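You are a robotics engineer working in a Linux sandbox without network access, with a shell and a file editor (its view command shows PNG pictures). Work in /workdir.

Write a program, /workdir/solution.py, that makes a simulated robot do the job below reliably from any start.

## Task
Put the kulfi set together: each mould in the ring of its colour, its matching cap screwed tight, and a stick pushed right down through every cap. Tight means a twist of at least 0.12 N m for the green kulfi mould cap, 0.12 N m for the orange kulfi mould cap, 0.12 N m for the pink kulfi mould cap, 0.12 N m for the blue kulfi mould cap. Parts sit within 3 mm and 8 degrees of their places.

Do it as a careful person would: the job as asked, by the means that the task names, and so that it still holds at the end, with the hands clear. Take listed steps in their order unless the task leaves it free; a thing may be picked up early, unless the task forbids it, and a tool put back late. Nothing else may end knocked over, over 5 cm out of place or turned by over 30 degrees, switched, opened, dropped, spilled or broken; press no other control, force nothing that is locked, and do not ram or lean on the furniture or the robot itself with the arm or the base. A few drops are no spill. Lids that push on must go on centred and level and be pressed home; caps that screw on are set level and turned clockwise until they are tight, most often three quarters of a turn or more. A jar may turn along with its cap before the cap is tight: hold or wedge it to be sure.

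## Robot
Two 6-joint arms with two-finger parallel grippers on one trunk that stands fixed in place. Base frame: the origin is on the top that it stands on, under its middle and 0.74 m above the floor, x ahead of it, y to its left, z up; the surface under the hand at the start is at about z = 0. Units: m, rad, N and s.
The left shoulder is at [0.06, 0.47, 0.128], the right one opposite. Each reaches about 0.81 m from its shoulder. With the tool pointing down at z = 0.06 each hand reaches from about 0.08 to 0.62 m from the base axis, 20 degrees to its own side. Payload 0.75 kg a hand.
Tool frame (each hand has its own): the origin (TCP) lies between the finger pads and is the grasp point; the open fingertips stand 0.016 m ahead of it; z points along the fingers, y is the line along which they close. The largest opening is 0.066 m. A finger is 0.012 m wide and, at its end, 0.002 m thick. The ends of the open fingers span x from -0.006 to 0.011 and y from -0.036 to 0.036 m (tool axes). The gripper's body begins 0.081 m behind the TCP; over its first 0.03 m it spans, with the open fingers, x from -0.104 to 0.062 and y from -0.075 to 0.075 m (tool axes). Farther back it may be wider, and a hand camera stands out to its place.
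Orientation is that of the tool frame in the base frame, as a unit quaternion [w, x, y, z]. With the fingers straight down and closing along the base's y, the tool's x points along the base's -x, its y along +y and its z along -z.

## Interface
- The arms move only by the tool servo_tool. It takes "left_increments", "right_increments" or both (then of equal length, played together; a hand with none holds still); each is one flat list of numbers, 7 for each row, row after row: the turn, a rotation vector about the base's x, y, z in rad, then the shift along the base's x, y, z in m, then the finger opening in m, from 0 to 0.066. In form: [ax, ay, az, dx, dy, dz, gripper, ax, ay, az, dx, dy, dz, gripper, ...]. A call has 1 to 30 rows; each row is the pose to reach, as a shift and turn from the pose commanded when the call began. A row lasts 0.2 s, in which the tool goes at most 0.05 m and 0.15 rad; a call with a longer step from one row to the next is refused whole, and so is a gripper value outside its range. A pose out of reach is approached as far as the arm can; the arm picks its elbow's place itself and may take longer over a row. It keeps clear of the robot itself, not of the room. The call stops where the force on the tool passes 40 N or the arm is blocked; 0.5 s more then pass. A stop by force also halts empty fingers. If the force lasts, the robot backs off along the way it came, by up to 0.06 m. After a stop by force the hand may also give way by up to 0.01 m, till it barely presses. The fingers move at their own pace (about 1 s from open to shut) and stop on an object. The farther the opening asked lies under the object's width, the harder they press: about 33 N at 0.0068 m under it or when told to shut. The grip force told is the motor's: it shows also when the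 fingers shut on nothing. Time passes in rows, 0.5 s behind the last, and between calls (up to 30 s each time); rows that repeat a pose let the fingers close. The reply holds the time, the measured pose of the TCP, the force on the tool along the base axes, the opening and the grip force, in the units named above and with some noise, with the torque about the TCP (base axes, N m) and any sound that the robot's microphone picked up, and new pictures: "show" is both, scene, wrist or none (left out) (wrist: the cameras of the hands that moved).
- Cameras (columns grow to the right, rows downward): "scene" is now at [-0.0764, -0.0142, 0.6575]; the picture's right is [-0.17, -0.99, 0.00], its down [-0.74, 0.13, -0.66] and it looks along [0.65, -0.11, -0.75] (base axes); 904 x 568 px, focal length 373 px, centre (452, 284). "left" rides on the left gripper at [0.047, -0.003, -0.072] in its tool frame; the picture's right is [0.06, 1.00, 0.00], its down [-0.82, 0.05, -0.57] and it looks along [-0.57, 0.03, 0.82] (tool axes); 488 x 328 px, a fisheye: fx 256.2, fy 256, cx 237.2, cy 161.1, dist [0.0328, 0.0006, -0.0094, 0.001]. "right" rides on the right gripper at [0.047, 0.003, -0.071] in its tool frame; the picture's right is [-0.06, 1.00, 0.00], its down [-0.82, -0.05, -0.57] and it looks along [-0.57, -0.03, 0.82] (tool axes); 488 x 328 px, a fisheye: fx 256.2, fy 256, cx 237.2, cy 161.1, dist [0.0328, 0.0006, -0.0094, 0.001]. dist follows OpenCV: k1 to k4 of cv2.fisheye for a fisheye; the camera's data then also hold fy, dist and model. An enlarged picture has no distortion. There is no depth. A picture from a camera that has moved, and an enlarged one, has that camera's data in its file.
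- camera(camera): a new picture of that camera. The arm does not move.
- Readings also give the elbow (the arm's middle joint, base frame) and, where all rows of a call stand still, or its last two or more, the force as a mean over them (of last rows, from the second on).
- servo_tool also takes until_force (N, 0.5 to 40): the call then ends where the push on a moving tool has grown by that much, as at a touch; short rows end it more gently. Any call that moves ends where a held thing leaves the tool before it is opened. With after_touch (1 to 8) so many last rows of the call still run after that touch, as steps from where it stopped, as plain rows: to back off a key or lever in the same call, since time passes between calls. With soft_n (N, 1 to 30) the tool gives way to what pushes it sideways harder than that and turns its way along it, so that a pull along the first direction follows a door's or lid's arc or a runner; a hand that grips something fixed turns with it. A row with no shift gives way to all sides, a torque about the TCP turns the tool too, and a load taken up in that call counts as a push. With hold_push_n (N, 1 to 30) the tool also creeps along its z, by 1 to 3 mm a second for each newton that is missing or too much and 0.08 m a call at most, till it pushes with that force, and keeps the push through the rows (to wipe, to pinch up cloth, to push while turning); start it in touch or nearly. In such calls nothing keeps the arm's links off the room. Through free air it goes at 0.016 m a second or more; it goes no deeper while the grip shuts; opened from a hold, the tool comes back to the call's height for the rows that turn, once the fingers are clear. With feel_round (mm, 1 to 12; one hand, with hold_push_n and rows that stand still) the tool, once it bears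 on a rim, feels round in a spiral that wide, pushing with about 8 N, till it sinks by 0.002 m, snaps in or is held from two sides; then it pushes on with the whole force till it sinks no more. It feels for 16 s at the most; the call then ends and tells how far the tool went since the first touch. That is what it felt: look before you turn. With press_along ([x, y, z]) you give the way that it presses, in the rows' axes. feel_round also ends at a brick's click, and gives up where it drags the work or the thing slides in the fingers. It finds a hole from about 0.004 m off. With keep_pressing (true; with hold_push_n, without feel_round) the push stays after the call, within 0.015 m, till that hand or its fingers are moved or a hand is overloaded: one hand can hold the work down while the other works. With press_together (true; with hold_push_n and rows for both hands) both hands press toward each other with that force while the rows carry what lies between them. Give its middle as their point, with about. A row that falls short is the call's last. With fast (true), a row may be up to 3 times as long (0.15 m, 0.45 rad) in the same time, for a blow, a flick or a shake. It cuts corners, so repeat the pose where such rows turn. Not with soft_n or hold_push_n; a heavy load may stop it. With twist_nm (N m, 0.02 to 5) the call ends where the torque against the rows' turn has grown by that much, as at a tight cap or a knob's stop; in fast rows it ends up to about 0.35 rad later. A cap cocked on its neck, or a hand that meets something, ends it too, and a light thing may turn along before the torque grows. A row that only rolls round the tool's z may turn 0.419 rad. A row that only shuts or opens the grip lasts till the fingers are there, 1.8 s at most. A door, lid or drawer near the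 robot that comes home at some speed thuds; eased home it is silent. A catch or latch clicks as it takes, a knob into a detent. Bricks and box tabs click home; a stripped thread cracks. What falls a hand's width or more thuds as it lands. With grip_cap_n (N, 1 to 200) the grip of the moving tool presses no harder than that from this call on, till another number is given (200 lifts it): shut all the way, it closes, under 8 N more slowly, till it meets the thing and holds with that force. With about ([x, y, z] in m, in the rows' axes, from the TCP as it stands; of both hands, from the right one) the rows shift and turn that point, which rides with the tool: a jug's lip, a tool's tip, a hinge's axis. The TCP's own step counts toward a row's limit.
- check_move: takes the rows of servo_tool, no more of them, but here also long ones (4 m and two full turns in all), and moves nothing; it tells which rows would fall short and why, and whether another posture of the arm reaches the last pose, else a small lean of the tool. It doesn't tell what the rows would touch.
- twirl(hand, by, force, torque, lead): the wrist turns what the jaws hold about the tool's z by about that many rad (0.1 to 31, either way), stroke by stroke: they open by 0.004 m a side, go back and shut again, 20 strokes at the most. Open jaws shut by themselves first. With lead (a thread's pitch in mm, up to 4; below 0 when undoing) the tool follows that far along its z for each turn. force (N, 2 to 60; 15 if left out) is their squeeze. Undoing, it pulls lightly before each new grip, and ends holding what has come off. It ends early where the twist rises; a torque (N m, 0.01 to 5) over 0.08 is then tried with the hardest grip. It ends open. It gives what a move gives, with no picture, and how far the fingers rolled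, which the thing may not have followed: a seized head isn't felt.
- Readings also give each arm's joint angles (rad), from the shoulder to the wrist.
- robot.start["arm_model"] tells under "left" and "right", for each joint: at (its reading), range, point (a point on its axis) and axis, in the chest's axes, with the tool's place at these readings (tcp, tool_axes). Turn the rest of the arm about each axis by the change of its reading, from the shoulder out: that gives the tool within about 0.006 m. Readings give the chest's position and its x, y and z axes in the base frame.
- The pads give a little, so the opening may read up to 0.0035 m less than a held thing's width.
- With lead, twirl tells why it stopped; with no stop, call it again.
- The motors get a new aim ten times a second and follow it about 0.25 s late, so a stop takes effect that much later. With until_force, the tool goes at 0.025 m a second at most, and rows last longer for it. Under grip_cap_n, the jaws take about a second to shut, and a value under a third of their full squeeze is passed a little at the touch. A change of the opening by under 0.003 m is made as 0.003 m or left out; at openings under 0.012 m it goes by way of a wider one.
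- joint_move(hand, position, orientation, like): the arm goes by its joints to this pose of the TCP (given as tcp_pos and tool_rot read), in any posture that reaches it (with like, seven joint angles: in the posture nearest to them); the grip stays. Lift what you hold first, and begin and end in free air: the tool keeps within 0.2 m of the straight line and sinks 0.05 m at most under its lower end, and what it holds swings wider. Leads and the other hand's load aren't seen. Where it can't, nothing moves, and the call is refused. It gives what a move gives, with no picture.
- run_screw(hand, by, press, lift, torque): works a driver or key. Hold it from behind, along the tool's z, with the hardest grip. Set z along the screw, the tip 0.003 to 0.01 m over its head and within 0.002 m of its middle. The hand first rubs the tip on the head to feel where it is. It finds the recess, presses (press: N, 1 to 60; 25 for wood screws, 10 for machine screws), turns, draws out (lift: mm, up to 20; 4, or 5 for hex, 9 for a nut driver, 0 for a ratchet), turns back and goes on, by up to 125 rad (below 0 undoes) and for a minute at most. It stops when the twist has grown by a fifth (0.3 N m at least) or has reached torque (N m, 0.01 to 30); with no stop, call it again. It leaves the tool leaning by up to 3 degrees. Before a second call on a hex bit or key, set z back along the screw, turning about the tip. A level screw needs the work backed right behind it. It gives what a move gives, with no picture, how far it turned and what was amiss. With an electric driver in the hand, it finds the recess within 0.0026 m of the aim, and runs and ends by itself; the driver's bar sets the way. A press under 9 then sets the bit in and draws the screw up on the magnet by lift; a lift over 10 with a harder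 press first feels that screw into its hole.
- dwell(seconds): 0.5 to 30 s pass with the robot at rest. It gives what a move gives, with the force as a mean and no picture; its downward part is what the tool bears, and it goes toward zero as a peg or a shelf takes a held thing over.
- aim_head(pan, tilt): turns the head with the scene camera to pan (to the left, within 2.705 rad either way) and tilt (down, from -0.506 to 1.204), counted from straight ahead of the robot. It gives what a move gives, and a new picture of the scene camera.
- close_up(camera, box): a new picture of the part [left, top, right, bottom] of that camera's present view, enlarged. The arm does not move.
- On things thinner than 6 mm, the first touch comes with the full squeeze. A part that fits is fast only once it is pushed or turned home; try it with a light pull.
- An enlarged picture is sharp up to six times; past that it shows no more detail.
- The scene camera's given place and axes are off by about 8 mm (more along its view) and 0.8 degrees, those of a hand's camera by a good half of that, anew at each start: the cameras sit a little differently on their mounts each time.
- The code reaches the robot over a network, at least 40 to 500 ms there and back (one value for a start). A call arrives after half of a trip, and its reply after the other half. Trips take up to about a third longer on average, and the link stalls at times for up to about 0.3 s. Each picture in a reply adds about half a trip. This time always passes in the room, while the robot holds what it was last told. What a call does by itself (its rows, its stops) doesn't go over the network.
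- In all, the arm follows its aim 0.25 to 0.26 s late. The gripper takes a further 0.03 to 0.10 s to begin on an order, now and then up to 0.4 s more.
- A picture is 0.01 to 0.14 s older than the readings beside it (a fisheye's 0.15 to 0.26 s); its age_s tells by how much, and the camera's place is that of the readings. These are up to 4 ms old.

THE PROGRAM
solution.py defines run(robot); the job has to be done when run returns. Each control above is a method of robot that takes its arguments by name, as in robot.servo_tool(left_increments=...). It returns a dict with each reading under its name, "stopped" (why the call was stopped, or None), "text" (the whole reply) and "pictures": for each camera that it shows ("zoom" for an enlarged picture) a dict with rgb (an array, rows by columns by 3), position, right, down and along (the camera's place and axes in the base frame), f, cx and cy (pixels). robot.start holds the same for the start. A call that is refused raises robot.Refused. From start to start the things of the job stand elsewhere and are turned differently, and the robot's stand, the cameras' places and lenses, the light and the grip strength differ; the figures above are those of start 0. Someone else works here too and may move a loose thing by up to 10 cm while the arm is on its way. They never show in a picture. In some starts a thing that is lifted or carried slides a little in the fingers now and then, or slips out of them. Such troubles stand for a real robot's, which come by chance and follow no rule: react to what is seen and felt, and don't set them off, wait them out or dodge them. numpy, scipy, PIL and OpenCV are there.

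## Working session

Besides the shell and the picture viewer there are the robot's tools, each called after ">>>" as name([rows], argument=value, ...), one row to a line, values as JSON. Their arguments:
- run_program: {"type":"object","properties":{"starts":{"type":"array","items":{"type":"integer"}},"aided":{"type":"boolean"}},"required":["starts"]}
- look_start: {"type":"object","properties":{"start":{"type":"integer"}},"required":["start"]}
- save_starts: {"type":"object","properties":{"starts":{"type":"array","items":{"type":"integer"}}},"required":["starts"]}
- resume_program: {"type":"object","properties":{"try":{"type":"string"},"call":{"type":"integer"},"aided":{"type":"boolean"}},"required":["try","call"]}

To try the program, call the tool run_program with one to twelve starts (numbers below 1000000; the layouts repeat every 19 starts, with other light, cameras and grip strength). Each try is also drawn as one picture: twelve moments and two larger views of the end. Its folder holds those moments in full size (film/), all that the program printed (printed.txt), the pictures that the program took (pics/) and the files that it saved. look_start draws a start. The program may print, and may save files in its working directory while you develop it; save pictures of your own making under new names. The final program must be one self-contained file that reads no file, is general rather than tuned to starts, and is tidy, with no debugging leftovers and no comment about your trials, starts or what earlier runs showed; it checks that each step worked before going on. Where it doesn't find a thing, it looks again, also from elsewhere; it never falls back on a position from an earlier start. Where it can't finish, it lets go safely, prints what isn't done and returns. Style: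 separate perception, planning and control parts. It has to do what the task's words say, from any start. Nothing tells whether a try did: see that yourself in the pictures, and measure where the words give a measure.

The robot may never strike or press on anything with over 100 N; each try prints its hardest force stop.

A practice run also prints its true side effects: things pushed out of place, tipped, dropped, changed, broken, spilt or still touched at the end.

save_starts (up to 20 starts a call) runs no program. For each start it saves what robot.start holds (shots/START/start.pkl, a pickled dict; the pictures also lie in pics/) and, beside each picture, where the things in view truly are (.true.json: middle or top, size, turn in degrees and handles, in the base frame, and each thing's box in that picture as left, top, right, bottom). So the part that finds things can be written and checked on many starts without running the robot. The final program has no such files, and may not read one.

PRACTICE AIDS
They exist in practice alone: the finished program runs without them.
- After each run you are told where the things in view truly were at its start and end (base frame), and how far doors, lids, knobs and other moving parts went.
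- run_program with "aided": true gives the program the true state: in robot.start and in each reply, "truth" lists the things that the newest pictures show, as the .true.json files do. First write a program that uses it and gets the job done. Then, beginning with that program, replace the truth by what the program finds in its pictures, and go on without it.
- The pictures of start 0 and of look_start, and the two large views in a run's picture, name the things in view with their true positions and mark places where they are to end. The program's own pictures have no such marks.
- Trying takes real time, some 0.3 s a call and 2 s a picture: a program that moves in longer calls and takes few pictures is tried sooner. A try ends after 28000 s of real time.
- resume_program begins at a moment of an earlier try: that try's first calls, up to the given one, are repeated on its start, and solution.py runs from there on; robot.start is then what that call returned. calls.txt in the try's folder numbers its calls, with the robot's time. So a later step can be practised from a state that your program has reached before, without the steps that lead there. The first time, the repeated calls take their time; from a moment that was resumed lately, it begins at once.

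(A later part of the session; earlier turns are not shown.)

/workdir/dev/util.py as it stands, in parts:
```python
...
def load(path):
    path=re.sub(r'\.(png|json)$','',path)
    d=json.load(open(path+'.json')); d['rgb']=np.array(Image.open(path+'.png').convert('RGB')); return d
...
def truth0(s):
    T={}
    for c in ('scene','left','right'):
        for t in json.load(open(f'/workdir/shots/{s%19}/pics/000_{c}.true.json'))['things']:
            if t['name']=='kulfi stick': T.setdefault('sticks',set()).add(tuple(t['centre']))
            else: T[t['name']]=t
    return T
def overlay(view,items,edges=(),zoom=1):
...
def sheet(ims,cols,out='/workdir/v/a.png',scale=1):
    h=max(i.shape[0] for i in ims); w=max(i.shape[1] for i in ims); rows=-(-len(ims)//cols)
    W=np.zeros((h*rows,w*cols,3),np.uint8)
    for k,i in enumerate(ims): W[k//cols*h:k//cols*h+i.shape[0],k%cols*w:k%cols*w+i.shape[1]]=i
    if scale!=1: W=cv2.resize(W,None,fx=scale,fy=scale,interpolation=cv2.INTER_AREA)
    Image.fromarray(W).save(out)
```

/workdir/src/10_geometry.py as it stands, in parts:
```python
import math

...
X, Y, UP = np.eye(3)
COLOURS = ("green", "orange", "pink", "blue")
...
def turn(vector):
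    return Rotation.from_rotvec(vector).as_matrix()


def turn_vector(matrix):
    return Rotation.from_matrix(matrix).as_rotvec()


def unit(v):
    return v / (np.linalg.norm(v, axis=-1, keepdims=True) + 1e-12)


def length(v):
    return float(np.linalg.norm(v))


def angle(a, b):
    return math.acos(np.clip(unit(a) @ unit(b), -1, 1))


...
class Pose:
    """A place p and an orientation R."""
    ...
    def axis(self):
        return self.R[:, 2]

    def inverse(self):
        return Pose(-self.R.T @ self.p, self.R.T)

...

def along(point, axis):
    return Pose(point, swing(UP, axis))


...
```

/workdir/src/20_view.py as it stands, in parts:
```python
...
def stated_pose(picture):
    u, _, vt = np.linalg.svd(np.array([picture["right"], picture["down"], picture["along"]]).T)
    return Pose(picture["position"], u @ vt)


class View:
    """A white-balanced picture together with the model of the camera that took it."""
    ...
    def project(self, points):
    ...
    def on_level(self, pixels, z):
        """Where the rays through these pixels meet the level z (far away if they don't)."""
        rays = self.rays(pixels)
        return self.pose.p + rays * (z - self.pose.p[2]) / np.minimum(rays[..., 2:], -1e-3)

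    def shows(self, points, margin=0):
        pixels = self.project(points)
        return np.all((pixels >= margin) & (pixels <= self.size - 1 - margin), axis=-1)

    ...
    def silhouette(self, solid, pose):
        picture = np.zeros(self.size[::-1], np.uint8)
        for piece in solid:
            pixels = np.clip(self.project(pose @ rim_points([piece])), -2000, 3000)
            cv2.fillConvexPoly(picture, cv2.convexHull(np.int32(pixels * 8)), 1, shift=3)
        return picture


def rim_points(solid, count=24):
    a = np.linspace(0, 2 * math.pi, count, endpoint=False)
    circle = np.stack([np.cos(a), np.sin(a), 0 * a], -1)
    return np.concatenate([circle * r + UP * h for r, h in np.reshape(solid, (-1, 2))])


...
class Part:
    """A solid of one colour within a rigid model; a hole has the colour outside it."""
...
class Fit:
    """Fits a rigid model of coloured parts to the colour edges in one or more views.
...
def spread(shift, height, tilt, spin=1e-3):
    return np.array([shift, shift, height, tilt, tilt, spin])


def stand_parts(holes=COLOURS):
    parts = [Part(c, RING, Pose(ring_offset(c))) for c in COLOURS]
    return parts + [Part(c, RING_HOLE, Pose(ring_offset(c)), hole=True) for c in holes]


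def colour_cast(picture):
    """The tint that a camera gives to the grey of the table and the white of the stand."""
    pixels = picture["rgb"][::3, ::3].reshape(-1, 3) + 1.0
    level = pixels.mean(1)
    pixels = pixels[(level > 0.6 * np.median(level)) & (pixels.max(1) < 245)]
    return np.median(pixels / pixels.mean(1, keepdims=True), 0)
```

```bash
cd /workdir
python - <<'E'
import re
s=open('/workdir/src/10_geometry.py').read()
s=s[:s.index('def along(')]+'''def yawed(yaw, pitch=0.0):
    return turn(UP * yaw) @ turn(Y * pitch)


def along(point, axis):
    """The pose at a point whose z lies along the axis and whose y is level."""
    return Pose(point, yawed(math.atan2(axis[1], axis[0]), angle(axis, UP)))


# A solid of revolution is a list of cone pieces (radius, height, radius, height) along its z.
# A mould's origin is in its mouth and z points to its tip; a cap's is in its open side and z
# points to its boss; a stick's is at its lower end.
MOULD_TOP = [(0.0219, 0, 0.0219, 0.0103), (0.0213, 0.0103, 0.0213, 0.0412), (0.0235, 0.0412, 0.0235, 0.044)]
MOULD = MOULD_TOP + [(0.0189, 0.044, 0.0098, 0.102)]
CAP = [(0.0257, 0, 0.0257, 0.0135), (0.0257, 0.0135, 0.025, 0.0142), (0.0071, 0.0142, 0.0071, 0.0205)]
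STICK = [(0.003, 0, 0.003, 0.145)]
SOLIDS = {"mould": MOULD, "cap": CAP, "stick": STICK}
RING, RING_HOLE = [(0.0325, 0, 0.0325, 0)], [(0.0247, 0, 0.0247, 0)]
STAND_TOP, RING_PITCH, STICK_TOP = 0.068, 0.08, 0.151
LEAFLET_WIDTH, LEAFLET_HEIGHT, LEAFLET_FOOT = 0.42, 0.265, 0.0965
TABLE = np.array([[-0.1, -0.66], [0.75, 0.62]])


def ring_offset(colour):
    return X * RING_PITCH * (COLOURS.index(colour) - 1.5)


def on_table(points):
    return np.all((points[..., :2] > TABLE[0]) & (points[..., :2] < TABLE[1]), axis=-1)


class Thing:
    """A mould, a cap or a stick."""

    def __init__(self, kind, colour, pose):
        self.kind, self.colour, self.pose, self.solid = kind, colour, pose, SOLIDS[kind]

    def __str__(self):
        return self.kind if self.kind == "stick" else f"{self.colour} {self.kind}"

    @property
    def upward(self):
        """The direction that has to point up in the finished set."""
        return -self.pose.axis if self.kind == "mould" else self.pose.axis

'''
open('/workdir/src/10_geometry.py','w').write(s)
E
cat > src/30_find.py <<'E'

# ======================================================================================
# Perception: finding the things
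# ======================================================================================


def sample(view, image, points):
    """The picture's values at these points of the room (nan outside it)."""
    u, v = np.moveaxis(np.clip(np.rint(view.project(points)), 0, view.size - 1).astype(int), -1, 0)
    return np.where(view.shows(points), image[v, u], np.nan)


def patches(view, mask, level, least, most):
    """The connected patches over the table whose area (m^2, at that level) is in range."""
    count, labels, stats, middles = cv2.connectedComponentsWithStats(mask)
    for i in range(1, count):
        point = view.on_level(middles[i], level)
        area = stats[i, cv2.CC_STAT_AREA] * (length(point - view.pose.p) / view.focal[0]) ** 2
        if least < area < most and on_table(point):
            yield middles[i], labels == i


def find_stand(view):
    """The middle of the stand's top, with x along its rings, or None."""
    masks = {c: view.mask(c) for c in COLOURS}
    spots = [(c, view.on_level(middle, STAND_TOP)) for c in COLOURS
             for middle, _ in patches(view, masks[c], STAND_TOP, 4e-4, 8e-3)]
    paint, margin = rim_points([(0.0286, 0, 0.0286, 0)], 12), rim_points([(0.039, 0, 0.039, 0)], 12)
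    ranked = []
    for (c0, p0), (c1, p1) in itertools.combinations(spots, 2):
        pitch = ring_offset(c1)[0] - ring_offset(c0)[0]
        if c0 != c1 and abs(length(p1 - p0) - pitch) < 0.02:
            R = yawed(math.atan2(p1[1] - p0[1], p1[0] - p0[0]))
            guess = Pose((p0 + p1 - R @ (ring_offset(c0) + ring_offset(c1))) / 2, R)
            score = sum(np.nansum(sample(view, masks[c], guess @ (paint + ring_offset(c))))
                        - np.nansum(sample(view, masks[c], guess @ (margin + ring_offset(c)))) for c in COLOURS)
            ranked.append((score, guess))
    ranked.sort(key=lambda entry: -entry[0])
    fits = [Fit([view], stand_parts(), guess, spread(0.02, 0.004, 0.01, 0.1), 0.015) for _, guess in ranked[:3]]
    best = max(fits, key=lambda fit: fit.support, default=None)
    return best.pose if best and best.support > 0.3 else None


def resting_poses(kind):
    """The ways in which a thing can rest, as poses with its bulk over the origin."""
    if kind == "cap":
        return [Pose()]
    lying = [Pose(UP * 0.023, yawed(a, math.pi / 2 + 0.1)) @ Pose(-UP * 0.043) for a in np.arange(12) * math.pi / 6]
    return [Pose()] + lying


def likeness(view, silhouette, patch, colour):
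    """How well a silhouette covers a patch; what other things hide counts for little."""
    hidden = view.hsv[..., 2] < 0.45 * np.median(view.hsv[::8, ::8, 2])
    hidden |= (view.hsv[..., 1] > 0.3) & (view.mask(colour) == 0)
    missing = (silhouette > 0) & ~patch
    shared = np.count_nonzero(patch & (silhouette > 0))
    return shared / (patch.sum() + missing.sum() - 0.6 * (missing & hidden).sum())


def find_loose(view, colour, known):
    """The mould and the cap of a colour that lie on the table, by kind.

    `known` lists (solid, pose) of what else has this colour.
    """
    mask = view.mask(colour)
    for solid, pose in known:
        mask = mask & (1 - cv2.dilate(view.silhouette(solid, pose), np.ones((5, 5), np.uint8)))
    found = {}
    for middle, patch in patches(view, mask, 0.02, 6e-4, 8e-3):
        readings = []
        for kind in ("mould", "cap"):
            guesses = []
            for rest in resting_poses(kind):
                bulk = rest @ (UP * {"mould": 0.043, "cap": 0.008}[kind])
                guess = rest + (view.on_level(middle, bulk[2]) - bulk)
                guesses.append((likeness(view, view.silhouette(SOLIDS[kind], guess), patch, colour), guess))
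            for _, guess in guesses[:1] + sorted(guesses[1:], key=lambda entry: -entry[0])[:2]:
                lying = abs(guess.axis[2]) < 0.5
                loose = spread(0.015, 0.001, 0.05, 0.3) if lying else spread(0.015, 0.001, 0.003)
                pose = Fit([view], [Part(colour, SOLIDS[kind])], guess, loose, 0.012).pose
                score = likeness(view, view.silhouette(SOLIDS[kind], pose), patch, colour)
                readings.append((score - 0.06 * lying, kind, pose))
        score, kind, pose = max(readings, key=lambda entry: entry[0])
        if score > max(0.62, found.get(kind, (0,))[0]):
            found[kind] = score, Thing(kind, colour, pose)
    return {kind: thing for kind, (_, thing) in found.items()}


def find_block(view):
    """A point in the brown block that holds the sticks, or None."""
    hue, saturation, _ = np.moveaxis(view.hsv, -1, 0)
    brown = ((np.abs(hue - 22) < 9) & (saturation > 0.33) & (saturation < 0.66)).astype(np.uint8)
    brown = cv2.morphologyEx(brown, cv2.MORPH_OPEN, np.ones((3, 3), np.uint8))
    brown = cv2.morphologyEx(brown, cv2.MORPH_CLOSE, np.ones((7, 7), np.uint8))
    largest = max(patches(view, brown, 0.025, 0.003, 0.02), key=lambda entry: entry[1].sum(), default=None)
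    return largest and view.on_level(largest[0], 0.025)


def find_standing_sticks(view, around):
    """The sticks that stand upright near a point."""
    wood = cv2.dilate(view.mask("wood"), np.ones((3, 3), np.uint8))
    steps = np.arange(-0.1, 0.1, 0.002)
    feet = np.stack(np.meshgrid(around[0] + steps, around[1] + steps, [0.0], indexing="ij"), -1).reshape(-1, 1, 3)

    def share(heights):
        return np.nan_to_num(sample(view, wood, feet + np.outer(heights, UP))).mean(1)

    score = share(np.linspace(0.04, 0.147, 24)) + 0.5 * share(np.linspace(0.135, 0.149, 6))
    score -= 0.7 * share(np.linspace(0.155, 0.17, 6)) + 0.2 * share(np.linspace(0.015, 0.03, 6))
    sticks = []
    while score.max() > 0.95 and len(sticks) < len(COLOURS):
        foot = feet[score.argmax(), 0]
        guess = Pose(foot + UP * (STICK_TOP - 0.145))
        fit = Fit([view], [Part("wood", STICK)], guess, spread(0.005, 0.0005, 0.02), 0.004)
        sticks.append(Thing("stick", "wood", fit.pose))
        sight = unit((foot - view.pose.p) * [1, 1, 0])
        score[np.abs(np.cross(sight, feet[:, 0] - foot)[:, 2]) < 0.012] = 0
    return sticks


def find_leaflet(view, stand):
    """The middle of the leaflet's footprint, with x pointing away from its reader."""
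    light = cv2.blur(view.rgb.min(2), (3, 3))
    corners = stand @ (np.array(list(itertools.product((-0.18, 0.18), (-0.06, 0.06), (-STAND_TOP, 0)))))
    cv2.fillConvexPoly(light, cv2.convexHull(np.int32(view.project(corners))), float("nan"))
    slope = np.array([LEAFLET_FOOT, 0, LEAFLET_HEIGHT])
    foot = np.outer(np.linspace(-0.48, 0.48, 20) * LEAFLET_WIDTH, Y) - X * LEAFLET_FOOT
    side = np.outer(np.linspace(0.03, 0.8, 10), slope) - X * LEAFLET_FOOT
    inner, outer = ([foot + slope * 0.03 * s] + [side + Y * k * (LEAFLET_WIDTH / 2 - 0.008 * s) for k in (-1, 1)]
                    for s in (1, -1))
    grid = np.stack(np.meshgrid(np.arange(0.3, 0.8, 0.008), np.arange(-0.4, 0.4, 0.008), [0.0]), -1).reshape(-1, 1, 3)
    best = (-np.inf, None)
    for yaw in np.radians(np.arange(-30, 31, 3)):
        inside, outside = (sample(view, light, grid + np.concatenate(p) @ yawed(yaw).T) for p in (inner, outer))
        score = np.nansum(np.clip((inside - outside) / (inside + outside + 1e-6), -0.2, 0.2), axis=1)
        if score.max() > best[0]:
            best = score.max(), Pose(grid[score.argmax(), 0], yawed(yaw))
    return best[1] if best[0] > 2.5 else None


def find_fingertips(views):
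    """Pixels of the outer corners of the two open fingertips, from views of one hand's camera.

    The fingers are what stays dark while the background changes.
    """
    value = cv2.resize(np.max([v.hsv[..., 2] for v in views], 0), None, fx=4, fy=4, interpolation=cv2.INTER_CUBIC)
    height, width = value.shape
    corners = []
    for side, left in ((-1, 0), (1, width // 2)):
        half = value[:, left:left + width // 2]
        dark, light = np.percentile(half[height // 6:2 * height // 3], [12, 50])
        _, labels, stats, _ = cv2.connectedComponentsWithStats((half < dark + 0.4 * (light - dark)).astype(np.uint8))
        rows, columns = np.nonzero(labels == 1 + stats[1:, cv2.CC_STAT_AREA].argmax())
        forward = -side * 0.5 * columns - 0.87 * rows
        tip = forward > forward.max() - 2
        corners.append((np.array([columns[tip].mean() + left, rows[tip].mean()]) + 0.5) / 4 - 0.5)
    return np.array(corners)

E
sed -i 's/^import math$/import itertools\nimport math/' src/10_geometry.py
cat > dev/d1.py <<'E'
import time
for f in ('src/10_geometry.py','src/20_view.py','src/30_find.py','dev/util.py'): exec(open(f).read())
ims=[]
for s in range(19):
    fs=sorted(glob.glob(f'runs/013_start{s}/pics/*scene.png'))
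    pic=load(fs[-1] if fs else f'shots/{s}/pics/000_scene'); v=View(pic,stated_pose(pic),colour_cast(pic)); T=truth0(s); t=time.time()
    S=find_stand(v); out=[s,bool(fs)]
    if S is None: print(s,'no stand'); continue
    S0=Pose([*T['kulfi stand']['centre'][:2],0.068],yawed(np.radians(T['kulfi stand']['yaw'])))
    F=Fit([v],stand_parts(),S,spread(0.02,0.02,0.015,0.1),0.004); v=View(pic,S0@F.pose.inverse()@v.pose,colour_cast(pic)); S=S0
    out.append(round(F.support,2)); items=[]
    for c in COLOURS:
        r=find_loose(v,c,[(RING,S@Pose(ring_offset(c)))])
        for k in ('mould','cap'):
            n=f'{c} kulfi mould'+(' cap' if k=='cap' else '')
            out.append('--' if k not in r else ('L' if abs(r[k].pose.axis[2])<0.5 else '')+str(round(length(r[k].pose.p[:2]-T[n]['centre'][:2])*1e3)))
            if k in r: items.append((r[k].solid,r[k].pose))
    B=find_block(v); out.append(None if B is None else 'blk%d'%(length(B[:2]-np.mean(list(T['sticks']),0)[:2])*1e3))
    if B is not None:
        st=find_standing_sticks(v,B); out.append([round(min(length((x.pose@(UP*0.0725))[:2]-np.array(p)[:2]) for p in T['sticks'])*1e3) for x in st]); items+=[(x.solid,x.pose) for x in st]
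    L=find_leaflet(v,S); out.append(L and (L.p[:2].round(3),round(np.degrees(turn_vector(L.R)[2])))); out.append('leaflet' in T and (T['leaflet']['centre'][:2],T['leaflet']['yaw']+90))
    print(*out,round(time.time()-t,1))
    if fs: ims.append(overlay(v,items))
sheet(ims[:4],2)
E
python dev/d1.py
```

```text
0 True 1.21 2 0 1 2 1 2 2 2 blk4 [2, 2, 3, 3] (array([ 0.548, -0.152]), -6) ([0.531, -0.151], -4.0) 9.5
1 False 1.26 2 3 3 2 2 1 3 3 blk5 [2, 1, 2, 1] (array([0.548, 0.   ]), -6) ([0.542, 0.007], -3.0) 10.8
2 False 1.2 1 3 4 0 4 1 1 4 blk4 [5, 0, 1, 1] (array([ 0.62 , -0.056]), -12) False 12.0
3 True 1.18 2 2 1 2 1 1 2 2 blk5 [1, 2, 1, 1] (array([ 0.604, -0.024]), -3) ([0.598, -0.026], 0.0) 12.1
4 False 1.12 2 2 2 1 1 1 2 3 blk7 [1, 1, 1, 1] (array([0.652, 0.008]), 3) ([0.648, 0.018], 5.0) 10.7
5 False 1.25 1 4 2 2 3 1 2 3 blk5 [1, 1, 1, 2] (array([ 0.532, -0.04 ]), 9) False 9.2
6 False 1.18 2 2 3 1 2 1 1 3 blk5 [1, 1, 1, 2] (array([ 0.62 , -0.104]), 0) ([0.614, -0.1], 0.0) 8.3
7 False 1.1 2 2 2 2 2 1 4 4 blk7 [2, 1, 3, 2] (array([ 0.604, -0.056]), 3) ([0.599, -0.051], 2.0) 10.0
8 True 1.13 2 1 1 2 0 2 2 1 blk5 [2, 2, 1, 2] (array([ 0.668, -0.096]), 0) ([0.657, -0.099], 0.0) 6.0
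9 False 1.18 2 1 2 1 1 1 1 2 blk6 [2, 1, 1, 2] (array([ 0.572, -0.232]), -9) ([0.573, -0.233], -8.0) 10.3
10 False 1.2 1 1 1 2 1 2 2 1 blk5 [1, 1, 2, 1] (array([0.604, 0.   ]), -3) ([0.6, 0.004], -2.0) 9.5
11 False 1.2 2 1 1 2 0 2 3 1 blk4 [1, 2, 2, 2] (array([ 0.58 , -0.136]), -3) ([0.567, -0.138], -2.0) 10.9
12 True 1.25 1 2 1 0 1 1 1 1 blk4 [2, 0, 1, 1] (array([ 0.516, -0.008]), -3) False 7.4
13 False 1.19 1 1 1 -- 1 1 -- 1 blk5 [0, 1, 1, 1] (array([ 0.58 , -0.056]), 6) ([0.58, -0.057], 4.0) 8.2
14 False 1.18 2 4 3 2 4 0 3 5 blk5 [1, 1, 1, 2] (array([ 0.628, -0.088]), -6) ([0.61, -0.085], 0.0) 7.1
15 True 1.21 2 2 2 2 2 2 2 3 blk6 [2, 1, 2, 1] (array([ 0.5  , -0.024]), 6) ([0.479, -0.025], 2.0) 7.2
16 False 1.2 1 3 2 2 3 1 2 4 blk6 [0, 0, 1, 1] (array([ 0.588, -0.104]), 9) ([0.579, -0.101], 9.0) 8.0
17 False 1.05 3 2 2 5 3 3 L20 3 blk5 [2, 1, 2, 2] (array([ 0.628, -0.104]), 9) ([0.625, -0.102], 10.0) 9.1
18 False 1.22 4 1 1 3 2 3 4 2 blk3 [2, 3, 1, 2] (array([ 0.564, -0.016]), 0) ([0.553, -0.016], -1.0) 6.6
```

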